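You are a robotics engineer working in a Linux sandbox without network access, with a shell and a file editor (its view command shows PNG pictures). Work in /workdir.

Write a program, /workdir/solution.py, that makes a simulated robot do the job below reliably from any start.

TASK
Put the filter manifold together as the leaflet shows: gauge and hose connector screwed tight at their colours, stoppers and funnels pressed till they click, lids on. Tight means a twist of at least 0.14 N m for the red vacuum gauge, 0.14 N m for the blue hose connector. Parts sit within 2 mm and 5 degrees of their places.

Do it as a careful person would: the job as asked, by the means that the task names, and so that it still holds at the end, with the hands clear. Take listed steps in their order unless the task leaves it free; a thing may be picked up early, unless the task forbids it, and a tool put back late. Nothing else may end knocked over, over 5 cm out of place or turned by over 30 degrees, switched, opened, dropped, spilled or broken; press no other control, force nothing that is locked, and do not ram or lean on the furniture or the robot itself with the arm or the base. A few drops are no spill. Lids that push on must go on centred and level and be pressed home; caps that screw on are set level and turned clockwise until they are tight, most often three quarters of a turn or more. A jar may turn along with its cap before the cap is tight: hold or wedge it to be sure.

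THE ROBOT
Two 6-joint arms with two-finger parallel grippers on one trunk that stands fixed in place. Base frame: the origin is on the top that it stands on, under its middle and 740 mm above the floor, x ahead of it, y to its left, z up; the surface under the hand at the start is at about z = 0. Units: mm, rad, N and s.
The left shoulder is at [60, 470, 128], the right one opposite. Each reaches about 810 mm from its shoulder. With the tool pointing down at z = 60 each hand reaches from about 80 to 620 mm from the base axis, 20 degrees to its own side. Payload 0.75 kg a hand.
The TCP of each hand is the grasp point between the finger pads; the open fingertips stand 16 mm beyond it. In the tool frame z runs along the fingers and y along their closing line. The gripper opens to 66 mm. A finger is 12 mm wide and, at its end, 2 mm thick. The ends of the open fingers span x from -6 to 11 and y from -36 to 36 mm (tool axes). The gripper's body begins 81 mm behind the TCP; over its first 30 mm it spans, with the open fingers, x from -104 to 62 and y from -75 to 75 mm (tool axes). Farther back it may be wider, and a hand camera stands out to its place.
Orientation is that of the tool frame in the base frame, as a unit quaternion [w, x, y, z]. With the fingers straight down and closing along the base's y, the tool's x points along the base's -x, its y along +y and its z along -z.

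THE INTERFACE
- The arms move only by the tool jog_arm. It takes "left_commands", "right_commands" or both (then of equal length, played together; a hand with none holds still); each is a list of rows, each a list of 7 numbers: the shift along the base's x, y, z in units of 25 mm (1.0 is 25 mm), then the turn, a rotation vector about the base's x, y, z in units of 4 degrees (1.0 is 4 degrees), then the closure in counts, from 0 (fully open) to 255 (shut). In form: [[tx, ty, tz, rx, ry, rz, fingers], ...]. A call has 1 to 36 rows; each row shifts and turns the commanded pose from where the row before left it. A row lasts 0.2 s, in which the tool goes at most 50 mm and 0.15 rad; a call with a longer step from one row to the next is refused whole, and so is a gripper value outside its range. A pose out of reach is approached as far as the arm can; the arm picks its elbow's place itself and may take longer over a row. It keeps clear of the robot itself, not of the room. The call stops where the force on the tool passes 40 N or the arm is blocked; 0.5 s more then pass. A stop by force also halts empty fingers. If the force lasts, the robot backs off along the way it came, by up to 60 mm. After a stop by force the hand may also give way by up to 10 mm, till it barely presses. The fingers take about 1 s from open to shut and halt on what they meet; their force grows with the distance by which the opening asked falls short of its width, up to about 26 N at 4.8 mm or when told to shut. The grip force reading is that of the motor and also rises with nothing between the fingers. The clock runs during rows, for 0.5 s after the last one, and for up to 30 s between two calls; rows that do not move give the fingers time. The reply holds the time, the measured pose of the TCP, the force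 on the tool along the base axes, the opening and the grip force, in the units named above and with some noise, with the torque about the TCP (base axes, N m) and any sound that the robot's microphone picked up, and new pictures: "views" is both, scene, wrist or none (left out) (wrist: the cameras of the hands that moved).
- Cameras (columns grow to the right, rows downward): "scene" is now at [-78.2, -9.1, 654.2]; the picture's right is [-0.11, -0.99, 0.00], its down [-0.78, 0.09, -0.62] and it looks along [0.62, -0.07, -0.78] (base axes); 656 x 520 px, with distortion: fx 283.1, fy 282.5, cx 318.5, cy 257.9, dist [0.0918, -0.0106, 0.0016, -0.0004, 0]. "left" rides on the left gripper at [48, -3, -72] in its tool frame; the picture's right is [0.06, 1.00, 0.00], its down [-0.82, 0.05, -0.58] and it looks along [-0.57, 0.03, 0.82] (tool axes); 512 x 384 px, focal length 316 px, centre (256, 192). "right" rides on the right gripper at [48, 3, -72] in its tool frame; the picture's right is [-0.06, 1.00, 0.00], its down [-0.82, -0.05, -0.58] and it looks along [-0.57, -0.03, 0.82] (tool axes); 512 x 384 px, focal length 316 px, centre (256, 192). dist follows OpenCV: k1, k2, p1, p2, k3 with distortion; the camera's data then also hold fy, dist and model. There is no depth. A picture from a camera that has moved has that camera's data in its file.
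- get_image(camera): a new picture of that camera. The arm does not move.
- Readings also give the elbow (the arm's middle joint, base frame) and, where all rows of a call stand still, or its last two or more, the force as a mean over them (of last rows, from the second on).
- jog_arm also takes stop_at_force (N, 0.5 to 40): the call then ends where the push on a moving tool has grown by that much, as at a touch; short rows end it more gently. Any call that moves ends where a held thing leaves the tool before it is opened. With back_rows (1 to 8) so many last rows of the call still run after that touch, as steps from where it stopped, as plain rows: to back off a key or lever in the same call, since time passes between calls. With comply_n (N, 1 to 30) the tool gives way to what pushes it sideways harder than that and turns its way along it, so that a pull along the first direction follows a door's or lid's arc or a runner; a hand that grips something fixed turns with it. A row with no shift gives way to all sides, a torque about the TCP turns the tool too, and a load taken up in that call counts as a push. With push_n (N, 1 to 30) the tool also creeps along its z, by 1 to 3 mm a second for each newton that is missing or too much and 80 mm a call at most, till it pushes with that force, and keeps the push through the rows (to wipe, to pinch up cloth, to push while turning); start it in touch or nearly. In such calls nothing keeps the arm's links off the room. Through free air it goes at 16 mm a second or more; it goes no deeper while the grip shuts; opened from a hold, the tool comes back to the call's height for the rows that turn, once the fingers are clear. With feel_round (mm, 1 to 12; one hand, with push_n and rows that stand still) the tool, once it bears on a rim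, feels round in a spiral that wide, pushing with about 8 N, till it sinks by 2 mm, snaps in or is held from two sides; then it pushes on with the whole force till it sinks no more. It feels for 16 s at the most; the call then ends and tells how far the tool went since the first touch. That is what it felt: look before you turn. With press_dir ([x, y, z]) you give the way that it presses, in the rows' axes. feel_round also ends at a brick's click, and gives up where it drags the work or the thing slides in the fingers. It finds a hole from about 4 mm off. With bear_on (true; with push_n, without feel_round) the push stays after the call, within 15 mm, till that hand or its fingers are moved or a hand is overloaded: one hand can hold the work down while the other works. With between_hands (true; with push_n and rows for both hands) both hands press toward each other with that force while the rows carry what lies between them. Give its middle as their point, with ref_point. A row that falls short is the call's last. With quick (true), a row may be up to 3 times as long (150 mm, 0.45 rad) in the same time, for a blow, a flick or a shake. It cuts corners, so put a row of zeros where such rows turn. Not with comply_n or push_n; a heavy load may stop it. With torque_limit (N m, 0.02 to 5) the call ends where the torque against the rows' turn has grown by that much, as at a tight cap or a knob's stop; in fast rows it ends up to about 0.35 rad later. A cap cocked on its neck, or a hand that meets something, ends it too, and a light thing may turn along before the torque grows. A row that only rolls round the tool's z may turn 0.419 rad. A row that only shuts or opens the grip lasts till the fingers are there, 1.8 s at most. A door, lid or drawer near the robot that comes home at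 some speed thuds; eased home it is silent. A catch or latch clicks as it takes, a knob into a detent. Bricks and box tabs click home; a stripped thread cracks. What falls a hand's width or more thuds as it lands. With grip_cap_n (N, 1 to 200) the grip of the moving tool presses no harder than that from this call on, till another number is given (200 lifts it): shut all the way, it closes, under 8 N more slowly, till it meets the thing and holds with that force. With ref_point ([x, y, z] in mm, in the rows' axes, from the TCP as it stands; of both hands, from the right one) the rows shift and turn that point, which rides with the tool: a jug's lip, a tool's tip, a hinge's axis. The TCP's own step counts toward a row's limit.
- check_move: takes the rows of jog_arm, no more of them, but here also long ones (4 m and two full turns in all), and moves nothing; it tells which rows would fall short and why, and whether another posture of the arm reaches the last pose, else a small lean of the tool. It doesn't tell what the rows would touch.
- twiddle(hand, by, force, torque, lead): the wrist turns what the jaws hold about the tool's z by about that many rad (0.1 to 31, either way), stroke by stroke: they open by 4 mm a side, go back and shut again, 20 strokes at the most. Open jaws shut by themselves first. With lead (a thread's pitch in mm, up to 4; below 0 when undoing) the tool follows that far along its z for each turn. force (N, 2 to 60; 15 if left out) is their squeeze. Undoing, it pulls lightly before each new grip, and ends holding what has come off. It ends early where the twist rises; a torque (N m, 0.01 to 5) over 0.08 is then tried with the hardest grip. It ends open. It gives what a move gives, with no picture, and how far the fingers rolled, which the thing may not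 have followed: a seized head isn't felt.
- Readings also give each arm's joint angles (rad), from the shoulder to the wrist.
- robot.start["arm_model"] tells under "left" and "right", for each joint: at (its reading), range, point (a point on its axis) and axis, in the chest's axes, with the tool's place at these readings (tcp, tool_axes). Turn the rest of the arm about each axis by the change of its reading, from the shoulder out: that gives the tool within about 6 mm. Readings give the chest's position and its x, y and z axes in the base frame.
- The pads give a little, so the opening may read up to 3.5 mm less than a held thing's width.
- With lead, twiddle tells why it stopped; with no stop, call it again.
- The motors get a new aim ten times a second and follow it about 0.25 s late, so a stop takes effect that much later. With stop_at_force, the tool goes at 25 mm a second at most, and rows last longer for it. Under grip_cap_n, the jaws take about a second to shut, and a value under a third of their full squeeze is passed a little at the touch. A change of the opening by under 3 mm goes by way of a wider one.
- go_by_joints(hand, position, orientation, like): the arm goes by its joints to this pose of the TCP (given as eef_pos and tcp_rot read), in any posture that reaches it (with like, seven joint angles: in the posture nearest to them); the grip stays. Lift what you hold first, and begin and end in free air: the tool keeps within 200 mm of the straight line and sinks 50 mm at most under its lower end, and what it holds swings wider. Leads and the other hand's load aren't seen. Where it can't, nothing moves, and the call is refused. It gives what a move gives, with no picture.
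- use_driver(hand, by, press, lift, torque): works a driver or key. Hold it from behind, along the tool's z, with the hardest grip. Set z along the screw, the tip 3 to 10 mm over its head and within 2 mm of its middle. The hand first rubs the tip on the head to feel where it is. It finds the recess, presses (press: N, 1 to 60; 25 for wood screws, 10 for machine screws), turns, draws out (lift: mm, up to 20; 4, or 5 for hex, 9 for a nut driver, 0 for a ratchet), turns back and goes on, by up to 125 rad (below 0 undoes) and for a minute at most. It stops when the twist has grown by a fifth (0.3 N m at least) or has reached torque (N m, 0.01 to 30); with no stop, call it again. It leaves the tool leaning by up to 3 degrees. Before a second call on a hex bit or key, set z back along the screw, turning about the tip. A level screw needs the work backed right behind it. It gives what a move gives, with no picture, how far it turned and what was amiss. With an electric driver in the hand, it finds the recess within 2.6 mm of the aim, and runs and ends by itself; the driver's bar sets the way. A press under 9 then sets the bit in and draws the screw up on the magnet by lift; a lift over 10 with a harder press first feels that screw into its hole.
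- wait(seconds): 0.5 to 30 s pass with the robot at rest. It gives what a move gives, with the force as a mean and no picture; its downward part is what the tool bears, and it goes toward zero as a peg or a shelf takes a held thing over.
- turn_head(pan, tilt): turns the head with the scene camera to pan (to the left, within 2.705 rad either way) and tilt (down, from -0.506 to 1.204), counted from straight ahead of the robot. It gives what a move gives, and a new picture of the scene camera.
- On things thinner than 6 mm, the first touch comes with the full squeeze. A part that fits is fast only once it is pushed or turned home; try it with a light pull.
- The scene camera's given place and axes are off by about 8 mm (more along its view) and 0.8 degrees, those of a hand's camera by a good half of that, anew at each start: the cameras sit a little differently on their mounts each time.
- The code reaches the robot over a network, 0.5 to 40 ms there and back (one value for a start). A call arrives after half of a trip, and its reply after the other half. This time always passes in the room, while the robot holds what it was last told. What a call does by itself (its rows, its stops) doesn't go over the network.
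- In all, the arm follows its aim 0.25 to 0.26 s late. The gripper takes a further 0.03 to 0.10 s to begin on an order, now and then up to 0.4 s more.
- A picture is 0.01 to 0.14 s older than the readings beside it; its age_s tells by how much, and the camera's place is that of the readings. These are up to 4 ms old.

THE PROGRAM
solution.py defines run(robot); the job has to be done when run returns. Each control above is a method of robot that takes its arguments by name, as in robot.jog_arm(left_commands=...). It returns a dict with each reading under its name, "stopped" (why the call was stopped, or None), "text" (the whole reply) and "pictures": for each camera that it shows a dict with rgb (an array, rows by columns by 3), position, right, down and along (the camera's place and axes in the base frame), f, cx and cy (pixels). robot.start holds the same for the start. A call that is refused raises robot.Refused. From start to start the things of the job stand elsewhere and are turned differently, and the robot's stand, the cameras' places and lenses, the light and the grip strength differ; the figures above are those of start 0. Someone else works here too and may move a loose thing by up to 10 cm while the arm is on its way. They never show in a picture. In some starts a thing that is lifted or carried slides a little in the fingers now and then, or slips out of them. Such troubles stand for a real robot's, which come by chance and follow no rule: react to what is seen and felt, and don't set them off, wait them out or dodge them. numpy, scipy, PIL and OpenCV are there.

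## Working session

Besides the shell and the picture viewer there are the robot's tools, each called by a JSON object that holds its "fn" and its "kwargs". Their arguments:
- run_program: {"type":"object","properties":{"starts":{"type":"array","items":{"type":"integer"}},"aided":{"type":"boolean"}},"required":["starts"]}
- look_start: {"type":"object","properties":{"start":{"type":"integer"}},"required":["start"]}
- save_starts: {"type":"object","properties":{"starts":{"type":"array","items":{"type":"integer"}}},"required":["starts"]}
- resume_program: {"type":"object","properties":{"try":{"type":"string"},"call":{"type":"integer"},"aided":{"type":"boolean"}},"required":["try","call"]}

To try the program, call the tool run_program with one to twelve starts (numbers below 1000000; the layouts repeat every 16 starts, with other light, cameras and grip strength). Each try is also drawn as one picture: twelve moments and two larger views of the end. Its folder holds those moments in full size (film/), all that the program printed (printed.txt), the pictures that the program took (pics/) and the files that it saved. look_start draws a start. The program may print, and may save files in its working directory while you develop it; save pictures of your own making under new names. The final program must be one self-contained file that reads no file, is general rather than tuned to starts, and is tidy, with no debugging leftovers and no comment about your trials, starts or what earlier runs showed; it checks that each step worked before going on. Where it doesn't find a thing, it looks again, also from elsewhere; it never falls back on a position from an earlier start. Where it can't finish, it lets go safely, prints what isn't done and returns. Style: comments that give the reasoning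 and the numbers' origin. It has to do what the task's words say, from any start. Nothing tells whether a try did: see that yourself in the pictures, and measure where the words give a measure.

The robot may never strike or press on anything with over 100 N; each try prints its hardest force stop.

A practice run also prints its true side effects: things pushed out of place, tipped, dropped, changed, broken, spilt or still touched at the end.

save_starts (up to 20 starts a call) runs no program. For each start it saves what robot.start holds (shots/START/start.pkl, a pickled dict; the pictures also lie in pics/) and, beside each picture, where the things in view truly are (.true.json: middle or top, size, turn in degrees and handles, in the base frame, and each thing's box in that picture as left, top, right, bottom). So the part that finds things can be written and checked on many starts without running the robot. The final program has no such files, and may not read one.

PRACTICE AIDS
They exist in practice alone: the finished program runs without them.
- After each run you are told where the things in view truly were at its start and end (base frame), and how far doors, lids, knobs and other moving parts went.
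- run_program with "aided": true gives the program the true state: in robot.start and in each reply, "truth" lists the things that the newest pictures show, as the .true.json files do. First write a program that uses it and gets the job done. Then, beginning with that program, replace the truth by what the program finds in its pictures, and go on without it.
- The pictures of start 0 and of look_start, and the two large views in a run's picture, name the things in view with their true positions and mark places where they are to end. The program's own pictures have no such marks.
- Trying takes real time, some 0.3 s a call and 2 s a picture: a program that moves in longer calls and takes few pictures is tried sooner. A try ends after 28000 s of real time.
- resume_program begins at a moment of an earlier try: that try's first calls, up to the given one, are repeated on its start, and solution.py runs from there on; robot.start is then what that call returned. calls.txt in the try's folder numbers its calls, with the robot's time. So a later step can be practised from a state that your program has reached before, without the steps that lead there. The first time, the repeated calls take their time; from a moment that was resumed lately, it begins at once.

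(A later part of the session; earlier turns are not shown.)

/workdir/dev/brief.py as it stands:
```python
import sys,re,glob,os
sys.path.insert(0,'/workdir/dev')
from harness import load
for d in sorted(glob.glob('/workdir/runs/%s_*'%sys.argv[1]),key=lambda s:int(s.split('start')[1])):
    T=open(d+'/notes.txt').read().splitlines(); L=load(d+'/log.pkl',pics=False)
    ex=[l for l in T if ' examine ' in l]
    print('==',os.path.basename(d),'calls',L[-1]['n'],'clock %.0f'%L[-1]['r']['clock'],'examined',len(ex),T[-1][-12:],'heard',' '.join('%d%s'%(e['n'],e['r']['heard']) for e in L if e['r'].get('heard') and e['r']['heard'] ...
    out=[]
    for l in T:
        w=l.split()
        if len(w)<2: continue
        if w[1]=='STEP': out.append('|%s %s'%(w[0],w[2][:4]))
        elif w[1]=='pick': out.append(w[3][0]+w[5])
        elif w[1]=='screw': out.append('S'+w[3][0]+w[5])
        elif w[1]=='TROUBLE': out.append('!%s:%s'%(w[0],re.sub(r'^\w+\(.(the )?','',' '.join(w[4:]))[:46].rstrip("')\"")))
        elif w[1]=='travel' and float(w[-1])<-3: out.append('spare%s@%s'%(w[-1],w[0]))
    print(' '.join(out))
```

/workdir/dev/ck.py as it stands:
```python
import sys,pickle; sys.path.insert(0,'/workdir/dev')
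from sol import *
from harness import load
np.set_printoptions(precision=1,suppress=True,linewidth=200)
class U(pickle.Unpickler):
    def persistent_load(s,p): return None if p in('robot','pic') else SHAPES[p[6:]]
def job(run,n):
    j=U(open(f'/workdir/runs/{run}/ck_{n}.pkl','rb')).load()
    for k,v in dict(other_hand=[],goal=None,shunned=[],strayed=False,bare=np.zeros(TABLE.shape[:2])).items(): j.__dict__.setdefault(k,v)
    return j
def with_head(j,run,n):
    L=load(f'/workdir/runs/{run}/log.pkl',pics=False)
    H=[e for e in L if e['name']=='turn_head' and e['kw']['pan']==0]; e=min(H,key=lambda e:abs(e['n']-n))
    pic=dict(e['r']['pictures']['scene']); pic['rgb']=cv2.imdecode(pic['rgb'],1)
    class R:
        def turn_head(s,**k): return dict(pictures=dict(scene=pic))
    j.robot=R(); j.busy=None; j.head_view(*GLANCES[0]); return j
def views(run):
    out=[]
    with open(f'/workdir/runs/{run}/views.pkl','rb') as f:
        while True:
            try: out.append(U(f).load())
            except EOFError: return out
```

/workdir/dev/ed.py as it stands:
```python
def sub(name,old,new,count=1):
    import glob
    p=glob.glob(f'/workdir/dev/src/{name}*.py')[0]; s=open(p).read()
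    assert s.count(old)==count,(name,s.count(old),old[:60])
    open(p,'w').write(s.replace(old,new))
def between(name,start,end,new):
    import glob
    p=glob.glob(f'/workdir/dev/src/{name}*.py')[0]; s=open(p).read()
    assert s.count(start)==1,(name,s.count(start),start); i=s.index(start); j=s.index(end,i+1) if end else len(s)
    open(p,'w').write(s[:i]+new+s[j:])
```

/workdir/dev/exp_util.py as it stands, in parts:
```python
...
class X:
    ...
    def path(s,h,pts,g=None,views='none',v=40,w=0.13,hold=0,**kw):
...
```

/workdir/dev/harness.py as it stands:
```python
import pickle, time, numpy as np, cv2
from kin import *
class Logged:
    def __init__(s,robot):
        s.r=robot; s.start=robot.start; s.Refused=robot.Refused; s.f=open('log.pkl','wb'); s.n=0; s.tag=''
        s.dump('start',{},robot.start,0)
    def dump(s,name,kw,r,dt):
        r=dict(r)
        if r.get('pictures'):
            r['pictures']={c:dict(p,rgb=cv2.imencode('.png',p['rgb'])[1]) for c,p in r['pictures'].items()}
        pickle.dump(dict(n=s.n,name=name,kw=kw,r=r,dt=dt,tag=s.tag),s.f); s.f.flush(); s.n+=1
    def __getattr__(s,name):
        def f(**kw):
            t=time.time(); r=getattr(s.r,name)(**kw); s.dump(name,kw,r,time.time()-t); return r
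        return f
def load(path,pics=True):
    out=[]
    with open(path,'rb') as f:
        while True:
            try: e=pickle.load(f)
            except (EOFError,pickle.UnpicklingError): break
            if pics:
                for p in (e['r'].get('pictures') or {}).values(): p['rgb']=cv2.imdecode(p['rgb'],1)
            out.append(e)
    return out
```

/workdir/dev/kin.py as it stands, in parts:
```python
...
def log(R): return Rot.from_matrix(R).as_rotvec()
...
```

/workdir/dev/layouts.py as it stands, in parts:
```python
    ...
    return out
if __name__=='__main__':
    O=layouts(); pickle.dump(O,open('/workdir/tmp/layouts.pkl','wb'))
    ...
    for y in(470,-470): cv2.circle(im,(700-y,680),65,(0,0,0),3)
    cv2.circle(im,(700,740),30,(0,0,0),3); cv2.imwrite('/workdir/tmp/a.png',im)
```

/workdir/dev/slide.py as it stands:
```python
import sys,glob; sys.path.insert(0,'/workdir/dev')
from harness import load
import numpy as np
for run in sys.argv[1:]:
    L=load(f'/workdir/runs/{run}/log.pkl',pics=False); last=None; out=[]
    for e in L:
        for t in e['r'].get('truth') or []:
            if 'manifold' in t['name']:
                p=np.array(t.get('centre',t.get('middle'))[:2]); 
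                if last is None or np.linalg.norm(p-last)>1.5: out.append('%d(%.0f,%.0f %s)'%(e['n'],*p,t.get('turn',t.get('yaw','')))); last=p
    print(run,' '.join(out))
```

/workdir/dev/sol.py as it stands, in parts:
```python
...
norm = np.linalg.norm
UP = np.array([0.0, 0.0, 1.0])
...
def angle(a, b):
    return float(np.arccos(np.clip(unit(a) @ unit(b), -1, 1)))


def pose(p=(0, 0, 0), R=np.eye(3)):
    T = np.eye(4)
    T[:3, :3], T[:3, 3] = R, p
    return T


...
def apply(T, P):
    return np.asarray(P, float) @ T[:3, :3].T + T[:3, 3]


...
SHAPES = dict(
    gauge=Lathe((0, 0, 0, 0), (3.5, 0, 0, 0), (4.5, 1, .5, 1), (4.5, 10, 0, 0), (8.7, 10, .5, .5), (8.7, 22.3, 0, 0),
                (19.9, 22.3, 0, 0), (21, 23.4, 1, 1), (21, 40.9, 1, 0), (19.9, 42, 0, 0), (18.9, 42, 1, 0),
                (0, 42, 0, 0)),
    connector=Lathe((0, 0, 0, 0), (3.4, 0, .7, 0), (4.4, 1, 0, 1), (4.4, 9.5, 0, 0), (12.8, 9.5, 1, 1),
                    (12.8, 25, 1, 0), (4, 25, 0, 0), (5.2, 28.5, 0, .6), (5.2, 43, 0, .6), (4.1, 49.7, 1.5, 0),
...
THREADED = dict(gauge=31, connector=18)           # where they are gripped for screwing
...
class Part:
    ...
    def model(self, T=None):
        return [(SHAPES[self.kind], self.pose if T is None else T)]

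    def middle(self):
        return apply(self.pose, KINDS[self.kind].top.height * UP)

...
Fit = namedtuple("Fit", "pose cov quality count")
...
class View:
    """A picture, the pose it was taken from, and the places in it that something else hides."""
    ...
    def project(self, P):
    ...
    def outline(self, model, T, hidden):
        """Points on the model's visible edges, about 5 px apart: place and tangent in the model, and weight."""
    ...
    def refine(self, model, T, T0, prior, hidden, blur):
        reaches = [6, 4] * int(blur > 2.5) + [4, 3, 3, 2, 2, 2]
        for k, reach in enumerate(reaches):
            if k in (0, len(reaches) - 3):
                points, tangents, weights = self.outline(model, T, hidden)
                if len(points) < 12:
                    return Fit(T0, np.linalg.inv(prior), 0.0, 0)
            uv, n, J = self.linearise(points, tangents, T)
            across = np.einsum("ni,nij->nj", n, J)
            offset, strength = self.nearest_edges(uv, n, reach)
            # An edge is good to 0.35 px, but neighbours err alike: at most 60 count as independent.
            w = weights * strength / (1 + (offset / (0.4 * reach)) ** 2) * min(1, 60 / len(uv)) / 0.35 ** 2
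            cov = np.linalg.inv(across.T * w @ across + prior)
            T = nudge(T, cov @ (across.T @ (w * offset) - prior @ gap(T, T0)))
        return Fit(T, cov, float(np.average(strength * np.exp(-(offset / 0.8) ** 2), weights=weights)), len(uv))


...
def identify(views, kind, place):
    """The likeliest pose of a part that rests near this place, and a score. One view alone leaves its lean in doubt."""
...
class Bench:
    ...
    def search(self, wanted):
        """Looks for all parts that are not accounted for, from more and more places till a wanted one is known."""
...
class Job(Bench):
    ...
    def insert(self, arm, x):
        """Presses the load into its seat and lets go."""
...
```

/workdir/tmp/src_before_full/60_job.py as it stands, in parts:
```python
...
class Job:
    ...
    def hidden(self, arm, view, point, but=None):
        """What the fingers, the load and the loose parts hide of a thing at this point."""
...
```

```bash
cd /workdir; python dev/brief.py 021 | cut -c1-700; python dev/slide.py 021_start103 021_start102 021_start106
```

```text
== 021_start96 calls 647 clock 1444 examined 18  END cpu 116 heard 
|21 gaug r20 Sl0 |140 conn r0 Sr0 |215 stop r20 |241 stop l20 |270 stop l10 |299 base r0 |327 base l20 |365 base l40 |399 frit l40 |423 frit l20 |449 frit l10 |469 funn r20 |498 funn r0 |524 funn r10 |550 lid r20 |580 lid r0 |610 lid r0 |643 lid |644 lid |645 lid
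== 021_start97 calls 853 clock 1894 examined 20  END cpu 163 heard 345thud 716thud 807thud
|21 gaug r0 Sr0 |134 conn r-90 r50 Sr0 |246 stop r0 |272 stop r20 |297 stop l-30 |325 base r0 l30 |390 base l40 |430 base r170 l0 r0 |498 frit r40 |519 frit l30 |542 frit l40 |573 funn r0 |597 funn r0 |632 funn r-10 r0 |677 lid r0 |707 lid r0 !716:stopped in row 11 (right hand): the held thing r0 |754 lid r180 l0 !774:fingers missed the lid l0 !784:lid is not where it was l0 !800:fingers missed the lid !807:stopped in row 34 (right hand): the held thing r20 |849 lid |850 lid |851 lid
== 021_start98 calls 763 clock 1673 examined 25  END cpu 157 heard 
|21 gaug r10 Sr0 |155 conn r60 !176:connector misses its seat !200:connector misses its seat Sr7 |338 stop l20 |364 stop l10 |400 stop l-20 !404:out of reach l-20 |436 base l0 |463 base l10 |495 base l20 |527 frit l0 |547 frit l20 |568 frit l10 |588 funn r0 !590:funnel is not where it was r0 |624 funn r0 |652 funn r10 |679 lid r0 |707 lid r10 |730 lid r10 |759 lid |760 lid |761 lid
== 021_start100 calls 642 clock 1444 examined 18  END cpu 116 heard 
|21 gaug r0 Sr0 |134 conn r10 Sr0 |208 stop r10 |233 stop l30 |262 stop l30 |288 base r10 |316 base l30 |354 base l40 |388 frit l30 |422 frit l30 |452 frit l30 |476 funn r0 |500 funn r10 |530 funn r0 |556 lid r10 |585 lid r0 |612 lid r0 |638 lid |639 lid |640 lid
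== 021_start101 calls 661 clock 1554 examined 19  END cpu 116 heard 
|21 gaug r20 Sl0 |147 conn r0 Sr0 |230 stop r20 spare-5@230 !231:stopper is not where it was r-20 spare-7@252 |274 stop l10 |308 stop l0 |333 base l30 |367 base l10 |393 base l-10 |421 frit l30 |444 frit l10 |464 frit l0 |485 funn r20 |516 funn r0 |542 funn r0 |568 lid r20 |602 lid r10 |629 lid r0 |656 lid |657 lid |659 lid
== 021_start102 calls 1066 clock 2917 examined 87  END cpu 547 heard 
|21 gaug r20 Sr7 !122:fingers missed the gauge Sr11 Sr11 |260 conn r-50 Sr0 |334 stop r10 |363 stop l20 |393 stop l20 |419 base l20 !429:stopped in row 7 (left hand): the held thing l l20 |470 base l20 |502 base l-80 !506:base is not where it was !528:no way to grip a base l80 !577:base is not where it was l80 !590:base is not where it was l80 !631:base is not where it was !652:no way to grip a base l-40 spare-9@711 |745 frit l20 |771 frit l20 |795 frit l30 |819 funn r0 |845 funn r10 !900:funnel misses its seat |924 funn r-20 spare-5@933 r20 |976 lid r0 |1000 lid r20 |1033 lid r10 |1062 lid |1063 lid |1064 lid
== 021_start103 calls 736 clock 1612 examined 19  END cpu 117 heard 
|21 gaug r-30 Sr0 |153 conn r20 Sr11 |280 stop l30 |311 stop l20 |343 stop l-20 |375 base l20 |409 base l-30 |445 base l30 |482 frit l20 |508 frit l20 |533 frit l30 |557 funn r0 |582 funn r0 |609 funn r20 |632 lid r20 |660 lid r0 |690 lid r0 |719 lid |720 lid r10 |734 lid
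== 021_start104 calls 699 clock 1572 examined 19  END cpu 127 heard 
|21 gaug r30 Sl0 |139 conn r0 Sr0 |229 stop r10 |255 stop l10 |289 stop l0 |315 base r0 !317:base is not where it was l30 |355 base l20 |388 base l-160 r20 |429 frit l30 |451 frit l10 |477 frit l0 |496 funn r20 |533 funn r10 |561 funn r0 r0 |602 lid r30 |637 lid r10 |664 lid r0 |693 lid |694 lid |696 lid
== 021_start105 calls 691 clock 1476 examined 18  END cpu 121 heard 
|20 gaug r0 Sr0 |148 conn r0 Sr0 |227 stop r0 |255 stop r30 |279 stop l-40 |308 base r0 |335 base r30 |361 base l0 r0 |412 frit r30 |433 frit l0 r0 |481 frit l0 r0 |526 funn r0 |551 funn r0 |575 funn r0 |603 lid r0 |631 lid r0 |660 lid r0 |687 lid |688 lid |689 lid
== 021_start106 calls 729 clock 1634 examined 24  END cpu 150 heard 
|21 gaug r20 Sl0 |143 conn r-50 Sr0 |235 stop r20 |262 stop l20 |295 stop l10 |325 base r20 |353 base l30 !356:base is not where it was l30 !366:base is not where it was l30 !376:base is not where it was l30 !386:base is not where it was l30 !396:base is not where it was l30 !406:base is not where it was l20 |445 base l10 |474 frit l40 |510 frit l20 |538 frit l10 |559 funn r10 |589 funn r0 |614 funn r10 |638 lid r20 |667 lid r0 |697 lid r0 |725 lid |726 lid |727 lid
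== 021_start109 calls 678 clock 1527 examined 19  END cpu 121 heard 
|21 gaug r0 Sr0 |137 conn r10 Sr0 |211 stop r20 |237 stop l30 |271 stop l30 |298 base r20 |325 base l30 !327:base is not where it was l30 |369 base l-170 r0 |417 frit l30 |445 frit l30 |476 frit l40 |499 funn r0 |536 funn r10 |564 funn r0 |589 lid r10 |617 lid r0 |646 lid r0 |674 lid |675 lid |676 lid
== 021_start110 calls 673 clock 1633 examined 23  END cpu 140 heard 
|21 gaug r20 Sl0 |154 conn r0 Sr0 |249 stop r30 !258:stopped in row 7 (right hand): the held thing  l30 |295 stop l-20 |321 stop l50 spare-10@323 spare-15@332 |353 base r10 |383 base l10 |411 base l0 |438 frit l30 |463 frit l10 |483 frit l0 |502 funn r20 |532 funn r0 |564 funn r0 |588 lid r20 |620 lid r10 |644 lid r0 |668 lid |669 lid |671 lid
021_start103 0(336,-61 18.0) 207(336,-63 17.0) 235(336,-66 16.0) 242(336,-68 16.0) 249(336,-70 15.0) 256(336,-72 14.0) 263(336,-74 14.0) 270(336,-76 13.0)
021_start102 0(336,-68 -173.0) 224(336,-71 -174.0)
021_start106 0(330,-80 -90.0) 199(327,-81 -91.0) 210(325,-81 -91.0)
```

```bash
cd /workdir; for s in 106 102 104 109; do echo == $s; grep "examine.*base\|part base\|TROUBLE\|pick base" runs/021_start$s/notes.txt | sed 's/array//' | cut -c1-140 | awk '/part base/{ if ($5>0.6 && $9>0.9) next} {print}' | grep -v "('frit'"; done
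```

```text
== 106
50 examine ['base', 'frit'] [474.  21.  30.] score 0.82 ('base', ([459.,  21.,   1.]), 0)
59 examine ['base'] [135. 276.  30.] score 0.72 ('base', ([132., 271.,   1.]), 0)
61 examine ['base'] [627. 234.  30.] score 0.71 ('base', ([607., 225.,  -2.]), 0)
325 pick base right tilt 20
353 pick base left tilt 30
355   part base q 0.68 n 217 colour 0.11 [-1.4  0.   0.8 -0.1  0.1  0.1] at [605.4 225.2  -0.9]
356   part base q 0.58 n 266 colour 0.11 [-0.1 -0.1  0.2  0.1  0.1  0.1] at [605.3 225.1  -0.8]
356 TROUBLE base 0.0 Trouble('the base is not where it was')
364 examine ['base'] [627. 234.  30.] score 0.73 ('base', ([606., 225.,  -1.]), 0)
364 pick base left tilt 30
365   part base q 0.70 n 218 colour 0.69 [-0.5  0.   0.2 -0.  -0.4  0. ] at [605.6 225.3  -0.9]
366   part base q 0.59 n 266 colour 0.19 [-0.4  0.2  0.3  0.   0.3  0.2] at [605.2 225.5  -0.6]
366 TROUBLE base 0.0 Trouble('the base is not where it was')
374 examine ['base'] [627. 234.  30.] score 0.71 ('base', ([606., 225.,  -1.]), 0)
374 pick base left tilt 30
376   part base q 0.62 n 265 colour 0.08 [-0.1  0.1  0.  -0.1  0.1 -0.2] at [605.7 225.8  -0.9]
376 TROUBLE base 0.0 Trouble('the base is not where it was')
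384 examine ['base'] [627. 234.  30.] score 0.72 ('base', ([607., 225.,  -1.]), 0)
384 pick base left tilt 30
385   part base q 0.73 n 221 colour 0.14 [-2.1 -0.5  0.6 -0.1  0.3  0.1] at [605.  224.9  -0.8]
386   part base q 0.52 n 266 colour 0.00 [-0.4 -0.3  0.1 -0.   0.2 -0.2] at [604.6 224.5  -0.7]
386 TROUBLE base 0.0 Trouble('the base is not where it was')
394 examine ['base'] [627. 234.  30.] score 0.73 ('base', ([607., 225.,  -1.]), 0)
394 pick base left tilt 30
395   part base q 0.75 n 218 colour 0.02 [-1.8 -0.3  0.5 -0.   0.3 -0. ] at [604.9 224.4  -0.7]
396   part base q 0.56 n 265 colour 0.00 [-0.1 -0.1  0.  -0.2  0.2 -0. ] at [604.8 224.3  -0.6]
396 TROUBLE base 0.0 Trouble('the base is not where it was')
404 examine ['base'] [627. 234.  30.] score 0.73 ('base', ([607., 225.,  -1.]), 0)
404 pick base left tilt 30
406   part base q 0.62 n 266 colour 0.05 [-0.3 -0.3  0.1 -0.1 -0.1 -0.2] at [605.7 226.   -0.9]
406 TROUBLE base 0.0 Trouble('the base is not where it was')
414 examine ['base'] [627. 234.  30.] score 0.71 ('base', ([607., 226.,  -1.]), 0)
414 pick base left tilt 20
416   part base q 0.67 n 248 colour 0.00 [-0.2 -0.1  0.3 -0.2  0.2  0.2] at [605.3 225.2  -0.5]
445 pick base left tilt 10
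== 102
61 examine ['base'] [519. 435.  30.] score 0.71 ('base', ([500., 418.,   8.]), 0)
63 examine ['base'] [201. 303.  30.] score 0.70 ('base', ([197., 294.,   2.]), 1)
65 examine ['base'] [510. 351.  30.] score 0.72 ('base', ([492., 337.,   8.]), 0)
122 TROUBLE gauge -138.3 Trouble('the fingers missed the gauge')
419 pick base left tilt 20
429 TROUBLE base 82.8 Jolt('stopped in row 7 (left hand): the held thing left the tool; the commanded pose is now the measured one')
439 examine ['base'] [636. 618.  30.] score 0.13 ('base', ([616., 622.,   5.]), 1)
441 examine ['base'] [525.  63.  30.] score 0.50 ('base', ([501.,  77.,   7.]), 52)
441 pick base left tilt 20
470 pick base left tilt 20
504 pick base left tilt -80
506   part base q 0.17 n 219 colour 1.00 [-0.8 -1.3  0.8 -0.3  0.6  0.6] at [500.1  76.1   8.3]
506 TROUBLE base -82.8 Trouble('the base is not where it was')
515 examine ['base'] [636. 618.  30.] score 0.09 ('base', ([606., 620.,   3.]), 0)
517 examine ['base'] [525.  63.  30.] score 0.40 ('base', ([505.,  74.,   2.]), 52)
519 examine ['base'] [531.  96.  30.] score 0.40 ('base', ([499.,  82.,  11.]), 51)
521 examine ['base'] [531. 159.  30.] score 0.21 ('base', ([475., 155.,  14.]), 63)
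523 examine ['base'] [477. 108.  30.] score 0.38 ('base', ([496.,  83.,  15.]), 49)
526 examine ['base'] [ 534. -114.   30.] score 0.49 ('base', ([531., -73.,  -5.]), 53)
528 TROUBLE base -82.8 Trouble('no way to grip a base')
531 examine ['base'] [636. 618.  30.] score 0.14 ('base', ([678., 614.,   3.]), 0)
533 examine ['base'] [525.  63.  30.] score 0.37 ('base', ([500.,  76.,   9.]), 69)
535 examine ['base'] [531.  96.  30.] score 0.38 ('base', ([502.,  79.,   6.]), 67)
537 examine ['base'] [531. 159.  30.] score 0.18 ('base', ([478., 163.,  23.]), 73)
540 examine ['base'] [ 534. -114.   30.] score 0.27 ('base', ([588., -70.,  15.]), 63)
542 examine ['base'] [ 531. -153.   30.] score 0.24 ('base', ([ 481., -197.,   14.]), 72)
544 examine ['base'] [ 528. -189.   30.] score 0.25 ('base', ([ 472., -202.,   13.]), 66)
546 examine ['base'] [ 468. -165.   30.] score 0.29 ('base', ([ 545., -125.,   -0.]), 1)
549 examine ['base'] [681. 624.  30.] score 0.12 ('base', ([649., 664.,   5.]), 0)
551 examine ['base'] [657. 669.  30.] score 0.13 ('base', ([655., 690.,   1.]), 1)
553 examine ['base'] [651. 639.  30.] score 0.06 ('base', ([610., 667.,  10.]), 63)
556 examine ['base'] [ 537. -213.   30.] score 0.25 ('base', ([ 584., -220.,    3.]), 57)
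561 examine ['base'] [534.  90.  30.] score 0.41 ('base', ([510.,  70.,  -5.]), 52)
563 examine ['base'] [537. 162.  30.] score 0.20 ('base', ([473., 155.,  20.]), 65)
566 examine ['base'] [ 720. -372.   30.] score 0.00 None
568 examine ['base'] [ 666. -264.   30.] score 0.00 ('base', ([ 660., -306.,    8.]), 1)
572 examine ['base'] [522. 105.  30.] score 0.38 ('base', ([502.,  85.,  10.]), 64)
574 examine ['base'] [534.   3.  30.] score 0.61 ('base', ([465.,  20.,  23.]), 65)
576 pick base left tilt 80
577   part base q 0.21 n 141 colour 1.00 [ 2.3 -3.  -1.4 -0.3 -2.1  1.3] at [467.5  17.1  21.2]
577 TROUBLE base -82.8 Trouble('the base is not where it was')
585 examine ['base'] [636. 618.  30.] score 0.12 ('base', ([642., 648.,   4.]), 19)
587 examine ['base'] [525.  63.  30.] score 0.52 ('base', ([501.,  72.,   4.]), 51)
589 pick base left tilt 80
590   part base q 0.19 n 124 colour 1.00 [-3.4 -3.9 -3.3 -3.3 -0.8 -2.6] at [498.   67.7   1.1]
590 TROUBLE base -82.8 Trouble('the base is not where it was')
598 examine ['base'] [636. 618.  30.] score 0.10 ('base', ([608., 622.,  -1.]), 1)
600 examine ['base'] [525.  63.  30.] score 0.39 ('base', ([501.,  77.,   8.]), 51)
602 examine ['base'] [531.  96.  30.] score 0.42 ('base', ([510.,  70.,  -5.]), 51)
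604 examine ['base'] [531. 159.  30.] score 0.19 ('base', ([474., 153.,  15.]), 65)
606 examine ['base'] [480. 114.  30.] score 0.38 ('base', ([496.,  84.,  15.]), 50)
609 examine ['base'] [ 534. -114.   30.] score 0.46 ('base', ([523., -80.,   7.]), 65)
611 examine ['base'] [ 531. -153.   30.] score 0.28 ('base', ([ 567., -186.,    7.]), 61)
613 examine ['base'] [ 528. -189.   30.] score 0.26 ('base', ([ 580., -212.,    3.]), 56)
615 examine ['base'] [ 480. -153.   30.] score 0.38 ('base', ([ 471., -189.,    5.]), 58)
617 examine ['base'] [ 480. -189.   30.] score 0.39 ('base', ([ 479., -167.,    7.]), 56)
619 examine ['base'] [ 417. -153.   30.] score 0.33 ('base', ([ 394., -155.,   15.]), 66)
621 examine ['base'] [ 537. -216.   30.] score 0.28 ('base', ([ 529., -180.,   12.]), 58)
624 examine ['base'] [534. 132.  30.] score 0.17 ('base', ([584., 139.,   3.]), 66)
628 examine ['base'] [534.  90.  30.] score 0.55 ('base', ([498.,  83.,  13.]), 52)
630 pick base left tilt 80
631   part base q 0.19 n 124 colour 1.00 [-3.8 -2.2 -5.   0.6 -2.9  0.5] at [494.4  81.    7.7]
631 TROUBLE base -82.8 Trouble('the base is not where it was')
639 examine ['base'] [636. 618.  30.] score 0.09 ('base', ([606., 620.,   3.]), 0)
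641 examine ['base'] [525.  63.  30.] score 0.40 ('base', ([497.,  79.,  13.]), 52)
643 examine ['base'] [531.  96.  30.] score 0.42 ('base', ([510.,  70.,  -6.]), 51)
645 examine ['base'] [531. 159.  30.] score 0.37 ('base', ([503.,  96.,  12.]), 57)
647 examine ['base'] [477. 111.  30.] score 0.30 ('base', ([499.,  88.,  13.]), 49)
650 examine ['base'] [ 534. -114.   30.] score 0.55 ('base', ([528., -80.,   0.]), 59)
652 TROUBLE base -82.8 Trouble('no way to grip a base')
655 examine ['base'] [636. 618.  30.] score 0.13 ('base', ([677., 613.,   4.]), 0)
657 examine ['base'] [525.  63.  30.] score 0.38 ('base', ([500.,  81.,  13.]), 70)
659 examine ['base'] [531.  96.  30.] score 0.39 ('base', ([489.,  74.,  19.]), 50)
661 examine ['base'] [531. 159.  30.] score 0.19 ('base', ([478., 157.,   9.]), 65)
663 examine ['base'] [681. 624.  30.] score 0.23 ('base', ([680., 598.,   7.]), 50)
666 examine ['base'] [ 534. -114.   30.] score 0.24 ('base', ([ 584., -148.,   13.]), 56)
668 examine ['base'] [ 531. -153.   30.] score 0.26 ('base', ([ 482., -179.,    8.]), 71)
670 examine ['base'] [ 528. -189.   30.] score 0.26 ('base', ([ 479., -206.,    5.]), 65)
672 examine ['base'] [ 468. -165.   30.] score 0.29 ('base', ([ 471., -161.,    1.]), 54)
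675 examine ['base'] [465. 117.  30.] score 0.24 ('base', ([485., 152.,  -1.]), 56)
678 examine ['base'] [ 537. -213.   30.] score 0.25 ('base', ([ 585., -226.,    6.]), 61)
683 examine ['base'] [537. 162.  30.] score 0.20 ('base', ([473., 154.,  20.]), 66)
685 examine ['base'] [534.  93.  30.] score 0.40 ('base', ([502.,  80.,   6.]), 69)
688 examine ['base'] [ 723. -372.   30.] score 0.13 ('base', ([ 676., -419.,   12.]), 31)
690 examine ['base'] [ 666. -264.   30.] score 0.03 ('base', ([ 703., -248.,    4.]), 7)
694 examine ['base'] [519.  99.  30.] score 0.40 ('base', ([501.,  82.,  11.]), 64)
696 examine ['base'] [525.  60.  30.] score 0.42 ('base', ([503.,  74.,   5.]), 58)
698 examine ['base'] [543. 159.  30.] score 0.35 ('base', ([504.,  75.,   2.]), 65)
701 examine ['base'] [681. 405.  30.] score 0.56 ('base', ([710., 368.,   4.]), 60)
703 pick base left tilt -40
704   part base q 0.69 n 203 colour 0.67 [-0.4  1.3  1.5 -1.  -0.6 -0.8] at [709.1 369.6   5.4]
705   part base q 0.61 n 239 colour 0.49 [ 0.6  0.3 -0.  -0.6  3.5  2.9] at [709.8 369.9   5.4]
900 TROUBLE funnel 0.0 Trouble('the funnel misses its seat')
== 104
50 examine ['base', 'frit'] [459. -87.  30.] score 0.78 ('base', ([442., -85.,   0.]), 0)
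59 examine ['base'] [453. 420.  30.] score 0.68 ('base', ([431., 402.,   6.]), 1)
61 examine ['base'] [465. 243.  30.] score 0.68 ('base', ([444., 231.,   7.]), 1)
315 pick base right tilt 0
317   part base q 0.09 n 200 colour 1.00 [-0.1  2.5  0.   0.6 -0.1  0. ] at [442.3 -83.    0.4]
317 TROUBLE base 82.8 Trouble('the base is not where it was')
325 examine ['base'] [441.   6.  30.] score 0.54 ('base', ([455.,   7.,  51.]), 179)
325 pick base left tilt 30
327   part base q 0.56 n 268 colour 1.00 [ 0.5 -0.3  0.  -0.  -0.7 -0. ] at [446.2 232.7   6.9]
355 pick base left tilt 20
388 pick base left tilt -160
398 pick base right tilt 20
400   part base q 0.54 n 246 colour 1.00 [ 0.4  0.2  0.9  0.3 -0.  -0.3] at [ 329.9 -100.4  309.3]
== 109
56 examine ['base'] [384.  57.  30.] score 0.77 ('base', ([367.,  54.,   1.]), 0)
58 examine ['base'] [459. 375.  30.] score 0.82 ('base', ([432., 355.,   8.]), 0)
60 examine ['base'] [609. 219.  30.] score 0.78 ('base', ([599., 210.,   1.]), 0)
298 pick base right tilt 20
325 pick base left tilt 30
327   part base q 0.10 n 213 colour 0.00 [-1.8 -1.2  0.3 -1.2  1.   0. ] at [597.1 208.8   0.9]
327 TROUBLE base 0.0 Trouble('the base is not where it was')
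335 examine ['base'] [513. 180.  30.] score 0.67 ('base', ([529., 183.,  51.]), 179)
335 pick base left tilt 30
369 pick base left tilt -170
380 pick base right tilt 0
382   part base q 0.60 n 262 colour 1.00 [-0.6  0.7 -0.1  0.9  0.8  0.7] at [326.5  98.4 300.5]
```

```bash
cd /workdir; cat > dev/t_id6.py <<'E'
import sys,glob,os,time; sys.path.insert(0,'/workdir/dev')
from ck import *
def groups(run):
    L={e['n']:e for e in load(f'/workdir/runs/{run}/log.pkl',pics=False)}; G=[]
    for v in views(run):
        if v['rest'][1]=='examine':
            if G and (G[-1][0]['rest'][3]==v['rest'][3]).all() and len(G[-1])<2 and v['n']-G[-1][0]['n']<3: G[-1].append(v)
            else: G.append([v])
    return L,G
def mk(L,v):
    pic=dict(L[v['n']]['r']['pictures'][v['rest'][0]]); pic['rgb']=cv2.imdecode(pic['rgb'],1)
    w=View(pic,v['pose']); w.hidden=np.unpackbits(v['hidden']).reshape(w.hidden.shape)>0; w.screens=v['rest'][4]; return w
def ident(V,kinds,place):
    score,part=max((identify((V[0],V[-1]),k,place) for k in kinds),key=lambda s:s[0])
    if part and norm((part.middle()-place)[:2])>22: score,part=max((score,part),identify((V[0],V[-1]),part.kind,part.middle()),key=lambda s:s[0])
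    return score,part
if __name__=='__main__':
    run=sys.argv[1]; ns=[int(a) for a in sys.argv[2].split(',')]; L,G=groups(run); ims=[]
    for vs in G:
        if vs[-1]['n'] in ns:
            V=[mk(L,v) for v in vs]; score,part=ident(V,vs[0]['rest'][2],vs[0]['rest'][3])
            for w in (V[0],V[-1]):
                im=cv2.resize(w.image.clip(0,255).astype(np.uint8),None,fx=2,fy=2); p,_,wt=w.outline(part.model(pose()),part.pose,w.hidden); uv=w.project(apply(part.pose,p))
                for u in uv: cv2.circle(im,tuple(int(x) for x in u*2+.5),1,(255,0,0),-1)
                c=(w.project(part.middle())*2).astype(int).clip(150,(874,618)); im=np.ascontiguousarray(im[c[1]-150:c[1]+150,c[0]-150:c[0]+150][::-1,::-1,::-1])
                cv2.putText(im,'%d %.2f n%d'%(vs[-1]['n'],score,len(p)),(3,14),0,.5,(0,255,255),1); ims.append(im)
    while len(ims)%4: ims.append(ims[0]*0)
    cv2.imwrite('/workdir/tmp/a.png',np.vstack([np.hstack(ims[i:i+4]) for i in range(0,len(ims),4)]))
E
python dev/t_id6.py 021_start102 441,526,574,628,650,701
```

```text
(no output)
```

View /workdir/tmp/a.png

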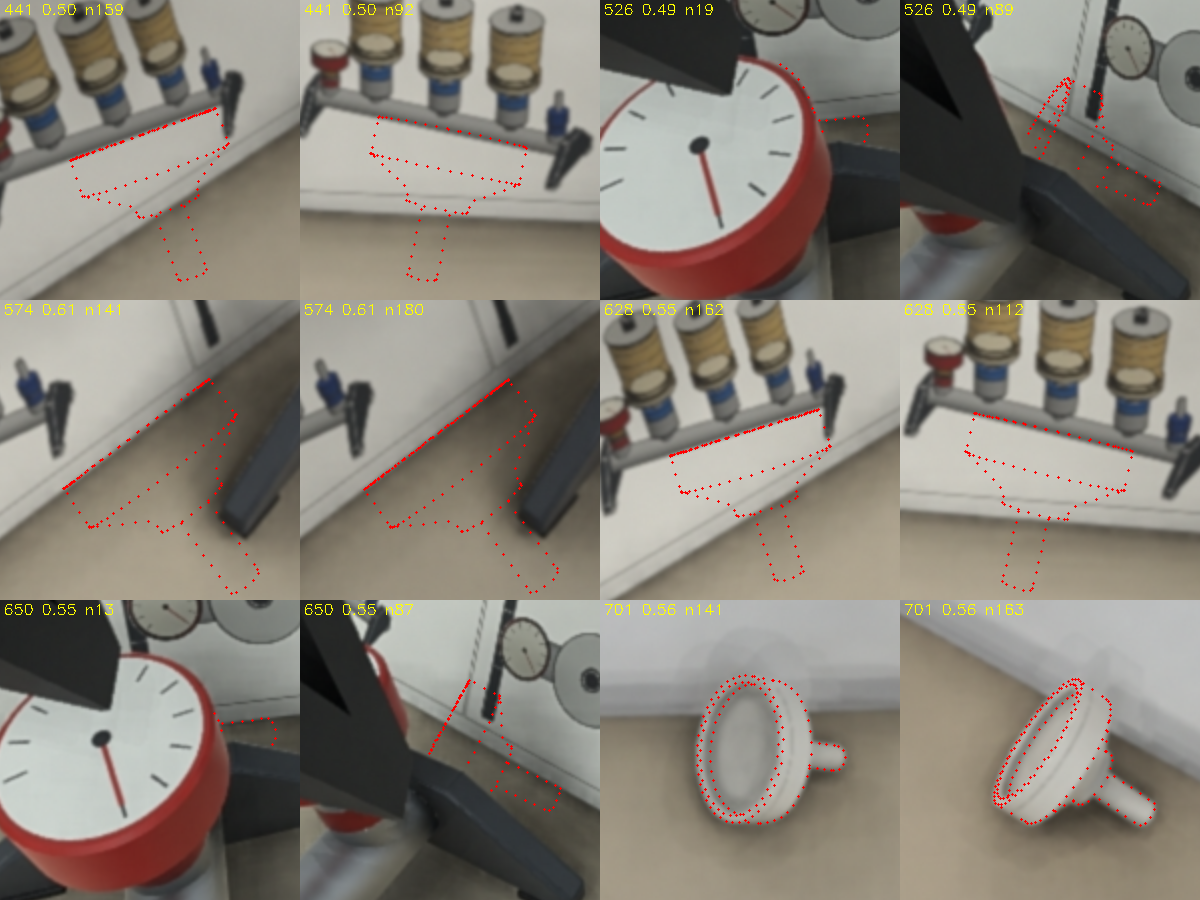

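```bash
cd /workdir; cp dev/sol.py tmp/sol_021.py; cat > tmp/e.py <<'E'
import sys; sys.path.insert(0,'/workdir/dev')
from ed import *
sub('30_vision','''        return Fit(T, cov, float(np.average(strength * np.exp(-(offset / 0.8) ** 2), weights=weights)), len(uv))
''','''        # Points that fall together count once, or else a rim seen edge-on would suit any straight edge.
        weights = weights / (norm(uv[:, None] - uv, axis=2) < 2.5).sum(1)
        return Fit(T, cov, float(np.average(strength * np.exp(-(offset / 0.8) ** 2), weights=weights)), len(uv))
''')
E
python tmp/e.py; python dev/build.py; cat > dev/t_id7.py <<'E'
from t_id6 import *
import re
for run in sys.argv[1:]:
    L,G=groups(run); old={int(l.split()[0]):l for l in open(f'/workdir/runs/{run}/notes.txt') if ' examine ' in l}
    for vs in G:
        n=vs[-1]['n']; m=[old[k] for k in (n,n+1) if k in old]
        if not m: continue
        s0=float(re.search(r'score (\S+)',m[0]).group(1))
        if s0<0.35: continue
        V=[mk(L,v) for v in vs]; score,part=ident(V,vs[0]['rest'][2],vs[0]['rest'][3])
        mid=apply(part.pose,(SHAPES[part.kind].points[:,2].max()/2)*UP)
        real=part.kind in THREADED or any(part.kind in t['name'] and norm(np.array(t['centre'])-mid)<16 for v in vs for t in L[v['n']]['r']['truth'])
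        print(run[9:],n,part.kind,int(real),'%.2f %.2f'%(s0,score),'%.0f'%np.degrees(angle(part.pose[:3,2],UP)),*[len(w.outline(part.model(pose()),part.pose,w.hidden)[0]) for w in (V[0],V[-1])],flush=True)
E
export OMP_NUM_THREADS=1 OPENBLAS_NUM_THREADS=1; cd dev; (timeout 560 python t_id7.py 021_start102 021_start104 021_start109 020_start80 > ../tmp/o1.txt 2>&1 & timeout 560 python t_id7.py 021_start{97,98,110,101,96} 020_start{92,88} > ../tmp/o2.txt 2>&1; wait); cd ..; cat tmp/o1.txt tmp/o2.txt | python -c "
import sys,numpy as np
R=[l.split() for l in sys.stdin]
for k in sorted({r[2] for r in R}):
  for real in '10':
    S=[r for r in R if r[2]==k and r[3]==real]
    if S:
      a=np.array([[float(x) for x in r[4:9]] for r in S]); print(k,real,len(S),'old',np.percentile(a[:,0],[0,50,100]),'new',np.percentile(a[:,1],[0,50,100]),'n',np.percentile(a[:,3:],[0,5,50]))
print([' '.join(r) for r in R if (r[3]=='0' and float(r[5])>.38) or (r[3]=='1' and float(r[5])<.62)])
"
```

```text
base 1 37 old [0.54 0.72 0.83] new [0.56 0.76 0.84] n [ 91.  110.  142.5]
base 0 34 old [0.35 0.4  0.63] new [0.17 0.3  0.64] n [ 13.   43.1 115. ]
connector 1 11 old [0.58 0.72 0.78] new [0.62 0.72 0.79] n [58.  60.1 63. ]
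frit 1 33 old [0.8  0.87 0.93] new [0.8  0.88 0.95] n [58. 58. 58.]
frit 0 1 old [0.43 0.43 0.43] new [0.15 0.15 0.15] n [59. 59. 59.]
funnel 1 34 old [0.58 0.75 0.84] new [0.57 0.76 0.85] n [134.   149.75 182.5 ]
gauge 1 12 old [0.65 0.84 0.9 ] new [0.67  0.855 0.93 ] n [94.   94.15 99.  ]
lid 1 35 old [0.81 0.87 0.89] new [0.81 0.88 0.9 ] n [21. 91. 94.]
stopper 1 36 old [0.75  0.815 0.93 ] new [0.76 0.84 0.94] n [64.  67.  79.5]
['102 609 base 0 0.46 0.44 58 15 81', '102 650 base 0 0.55 0.53 59 13 87', '102 701 base 1 0.56 0.58 60 141 163', '104 325 base 1 0.54 0.56 179 108 108', '80 54 base 0 0.41 0.42 52 98 99', '80 56 base 0 0.63 0.64 50 54 67', '97 42 funnel 1 0.58 0.57 7 182 191']
```

```bash
cd /workdir; awk '$1>=707 && $1<=825' runs/021_start97/notes.txt | grep -v "lower\|TRY\|travel.*spare [0-9]\|plan " | sed 's/array//g' | cut -c1-150; python - <<'E'
import sys; sys.path.insert(0,'/workdir/dev')
from harness import load
for e in load('/workdir/runs/021_start97/log.pkl',pics=False):
    if 707<=e['n']<=825 and e['r'].get('truth'):
        T=[(tuple(map(int,t['centre'])),t['tilt']) for t in e['r']['truth'] if 'lid' in t['name']]
        if e['n'] in (708,709,715,722,724,726,755,756,762,764,765,766,767,778,779,790,791,792,812,814): print(e['n'],T)
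E
```

```text
707   manifold q 0.62 n 392 [-0.2 -0.3 -0.1 -0.1  0.   0. ] [ 305.3 -148.2]
707 inspect lid -82.8 ['0.75', '0.78'] colour 1.00 [([-0.8, -0.1,  0.3]), ([-1.1, -0.4,  0.6])] ['0.6', '0.6']
707 check 2 2
707 STEP lid 0.0 clock 1607.7
707 pick lid right tilt 0
708   part lid q 0.85 n 135 colour 1.00 [-0.5 -0.4  0.1 -0.2 -0.7 -0.2] at [ 372.7 -392.1    6.4]
709   part lid q 0.82 n 154 colour 1.00 [-0.1  0.1  0.4 -0.1 -0.1 -0. ] at [ 372.7 -392.1    6.8]
712   closed in [ 0.8 -2.6 -0.5  0.  -0.1 -0.5] [ 0.4 -0.6  4.4]
714   gripped 14.4
715   load ['0.78', '0.78'] mid [ 4.1  0.1 10.8] slid [-0.5  0.1  0.4] axis [  0.4   0.1 -57.3] w 14.4
716 TROUBLE lid 0.0 Jolt('stopped in row 11 (right hand): the held thing left the tool; the commanded pose is now the measured one')
726 examine ['lid'] [ 378. -336.   22.] score 0.83 ('lid', ([ 377., -334.,    6.]), 1)
726 pick lid right tilt 0
727   part lid q 0.85 n 136 colour 1.00 [-0.3 -0.7  0.6  0.5 -0.2 -0.1] at [ 376.2 -334.5    6.6]
728   part lid q 0.82 n 153 colour 1.00 [ 0.  -0.1  0.   0.  -0.1  0. ] at [ 376.3 -334.5    6.6]
731   closed in [ 1.  -0.4 -0.9  0.2  0.2 -0.1] [-0.1 -0.6  3.1]
733   gripped 14.5
734   load ['0.80', '0.80'] mid [ 4.1 -0.  15.7] slid [-0.5 -0.   5.3] axis [  0.5   0.5 -57.3] w 14.5
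735   load ['0.60', '0.60'] mid [ 4.1 -0.  15.7] slid [ 0. -0. -0.] axis [  0.4  -0.3 -57.3] w 14.5
735   manifold q 0.72 n 80 [-1.1  0.4 -0.3  0.2  0.2  0.2] [ 305.1 -149. ]
736   load ['0.66', '0.63'] mid [ 4.  -0.  15.8] slid [-0.1 -0.   0.2] axis [  0.4  -0.2 -57.3] w 14.4
736   manifold q 0.88 n 57 [-1.1 -0.3 -0.6 -0.   0.2  0.2] [ 304.9 -149. ]
750     ease [-0.4 -0.5  0.9  0.4 -0.1  0. ] [3.5 4.7 6.9] []
753   released [] 2
754   manifold q 0.52 n 455 [ 0.6 -0.3  0.4 -0.1 -0.1  0. ] [ 303.6 -148.3]
754 inspect lid 0.0 ['0.73', '0.73'] colour 1.00 [([ 0.8,  0.1, -0. ]), ([ 1.3,  0.4, -0.5])] ['0.8', '1.1']
754 check 2 2
754 STEP lid 82.8 clock 1684.5
754 pick lid right tilt 180
755   part lid q 0.90 n 18 colour 1.00 [ 0.2 -0.2 -2.5 -1.3  0.5 -0.1] at [ 363.5 -552.8   18.1]
756   part lid q 0.91 n 30 colour 1.00 [-0.7 -0.2  0.5  1.1 -1.   0.2] at [ 362.8 -553.    18.5]
759   closed in [ 1.5  0.4  0.5  0.1 -0.4  0.2] [-0.9  1.1 11.2]
761   gripped 57.8
762   load ['0.81', '0.83'] mid [ 5.4 -0.4 21.3] slid [ 0.8 -0.4 -1.6] axis [ 2.4 -1.5 57.2] w 57.4
763   load ['0.97', '0.98'] mid [ 4.3 -0.3 21.3] slid [-1.1  0.   0. ] axis [ 0.9 -1.7 57.3] w 57.4
763 pick lid left tilt 0
764   part lid q 0.49 n 129 colour 1.00 [-0.1 -1.5  0.6 -1.1 -0.1 -0.7] at [327.6  99.4 310.6]
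765   part lid q 0.46 n 161 colour 1.00 [ 0.1  0.4 -0.6  0.3  0.   1.8] at [327.7  99.8 310. ]
768   closed in [-0.8 -1.1  0.6  0.1  0.1 -0. ] [-2.2  3.1  0.5]
770   gripped 0.0
774 TROUBLE lid 82.8 Trouble('the fingers missed the lid')
779   load ['0.93', '0.91'] mid [ 4.6 -0.3 21.1] slid [ 0.3  0.  -0.2] axis [ 1.9 -1.4 57.2] w 57.4
779 pick lid left tilt 0
780   part lid q 0.40 n 131 colour 1.00 [-0.2 -0.1 -0.7  1.  -0.1  0.9] at [330.   99.6 308.7]
784 TROUBLE lid 82.8 Trouble('the lid is not where it was')
789   load ['0.98', '0.98'] mid [ 4.2 -0.3 21.2] slid [-0.4  0.   0.1] axis [ 0.5 -1.4 57.3] w 57.4
789 pick lid left tilt 0
790   part lid q 0.45 n 136 colour 1.00 [-0.6 -1.2 -1.1 -2.   0.   1.9] at [330.2  98.8 307.9]
791   part lid q 0.47 n 160 colour 1.00 [-0.1  0.2 -0.2  0.9  0.  -0.1] at [330.1  99.  307.7]
794   closed in [-0.5 -0.1 -0.7  0.3  0.3 -0.1] [-4.7  3.9 -0.4]
796   gripped 0.1
800 TROUBLE lid 82.8 Trouble('the fingers missed the lid')
807 TROUBLE lid 82.8 Jolt('stopped in row 34 (right hand): the held thing left the tool; the commanded pose is now the measured one')
817 examine ['lid'] [195. 132.  22.] score 0.86 ('lid', ([200., 129.,  -1.]), 0)
817 pick lid right tilt 20
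820   part lid q 0.71 n 137 colour 1.00 [-0.8  0.4  0.2  1.1 -0.7  0. ] at [199.4 129.9  -1.2]
821   part lid q 0.74 n 156 colour 1.00 [-0.1 -0.2  0.1  0.2 -0.1 -0. ] at [199.2 129.6  -1.1]
824   closed in [ 0.2 -0.7 -1.2 -0.2  0.   0.1] [ -2.7 -13.8  -0.1]
708 [((221, -137, 186), 0), ((367, -395, 19), 0), ((355, -556, 16), 9)]
709 [((221, -137, 186), 0), ((367, -395, 19), 0), ((355, -556, 16), 9)]
715 [((221, -137, 186), 0), ((366, -392, 51), 0), ((355, -556, 16), 9)]
722 [((221, -137, 186), 0), ((372, -337, 19), 0), ((355, -556, 16), 9)]
724 [((221, -137, 186), 0), ((372, -337, 19), 0), ((355, -556, 16), 9)]
726 [((221, -137, 186), 0), ((372, -337, 19), 0), ((355, -556, 16), 9)]
755 [((221, -137, 186), 0), ((303, -152, 186), 0), ((355, -556, 16), 9)]
756 [((221, -137, 186), 0), ((303, -152, 186), 0), ((355, -556, 16), 9)]
762 [((221, -137, 186), 0), ((303, -152, 186), 0), ((352, -556, 46), 9)]
764 [((221, -137, 186), 0), ((303, -152, 186), 0), ((328, 101, 309), 87)]
765 [((221, -137, 186), 0), ((303, -152, 186), 0), ((328, 101, 309), 87)]
766 [((221, -137, 186), 0), ((303, -152, 186), 0), ((328, 101, 309), 87)]
767 [((221, -137, 186), 0), ((303, -152, 186), 0), ((328, 101, 309), 87)]
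778 [((221, -137, 186), 0), ((303, -152, 186), 0), ((327, 100, 352), 86)]
779 [((221, -137, 186), 0), ((303, -152, 186), 0), ((331, 99, 309), 89)]
790 [((221, -137, 186), 0), ((303, -152, 186), 0), ((331, 100, 307), 87)]
791 [((221, -137, 186), 0), ((303, -152, 186), 0), ((331, 100, 306), 87)]
792 [((221, -137, 186), 0), ((303, -152, 186), 0), ((331, 100, 306), 87)]
812 [((221, -137, 186), 0), ((303, -152, 186), 0), ((202, 129, 13), 0)]
814 [((221, -137, 186), 0), ((303, -152, 186), 0), ((202, 129, 13), 0)]
```

```bash
cd /workdir; python dev/show.py tmp/a.png 3 1.5 110,60,410,330 021_start97:764,765,791 020_start88:657,720,721
```

```text
(no output)
```

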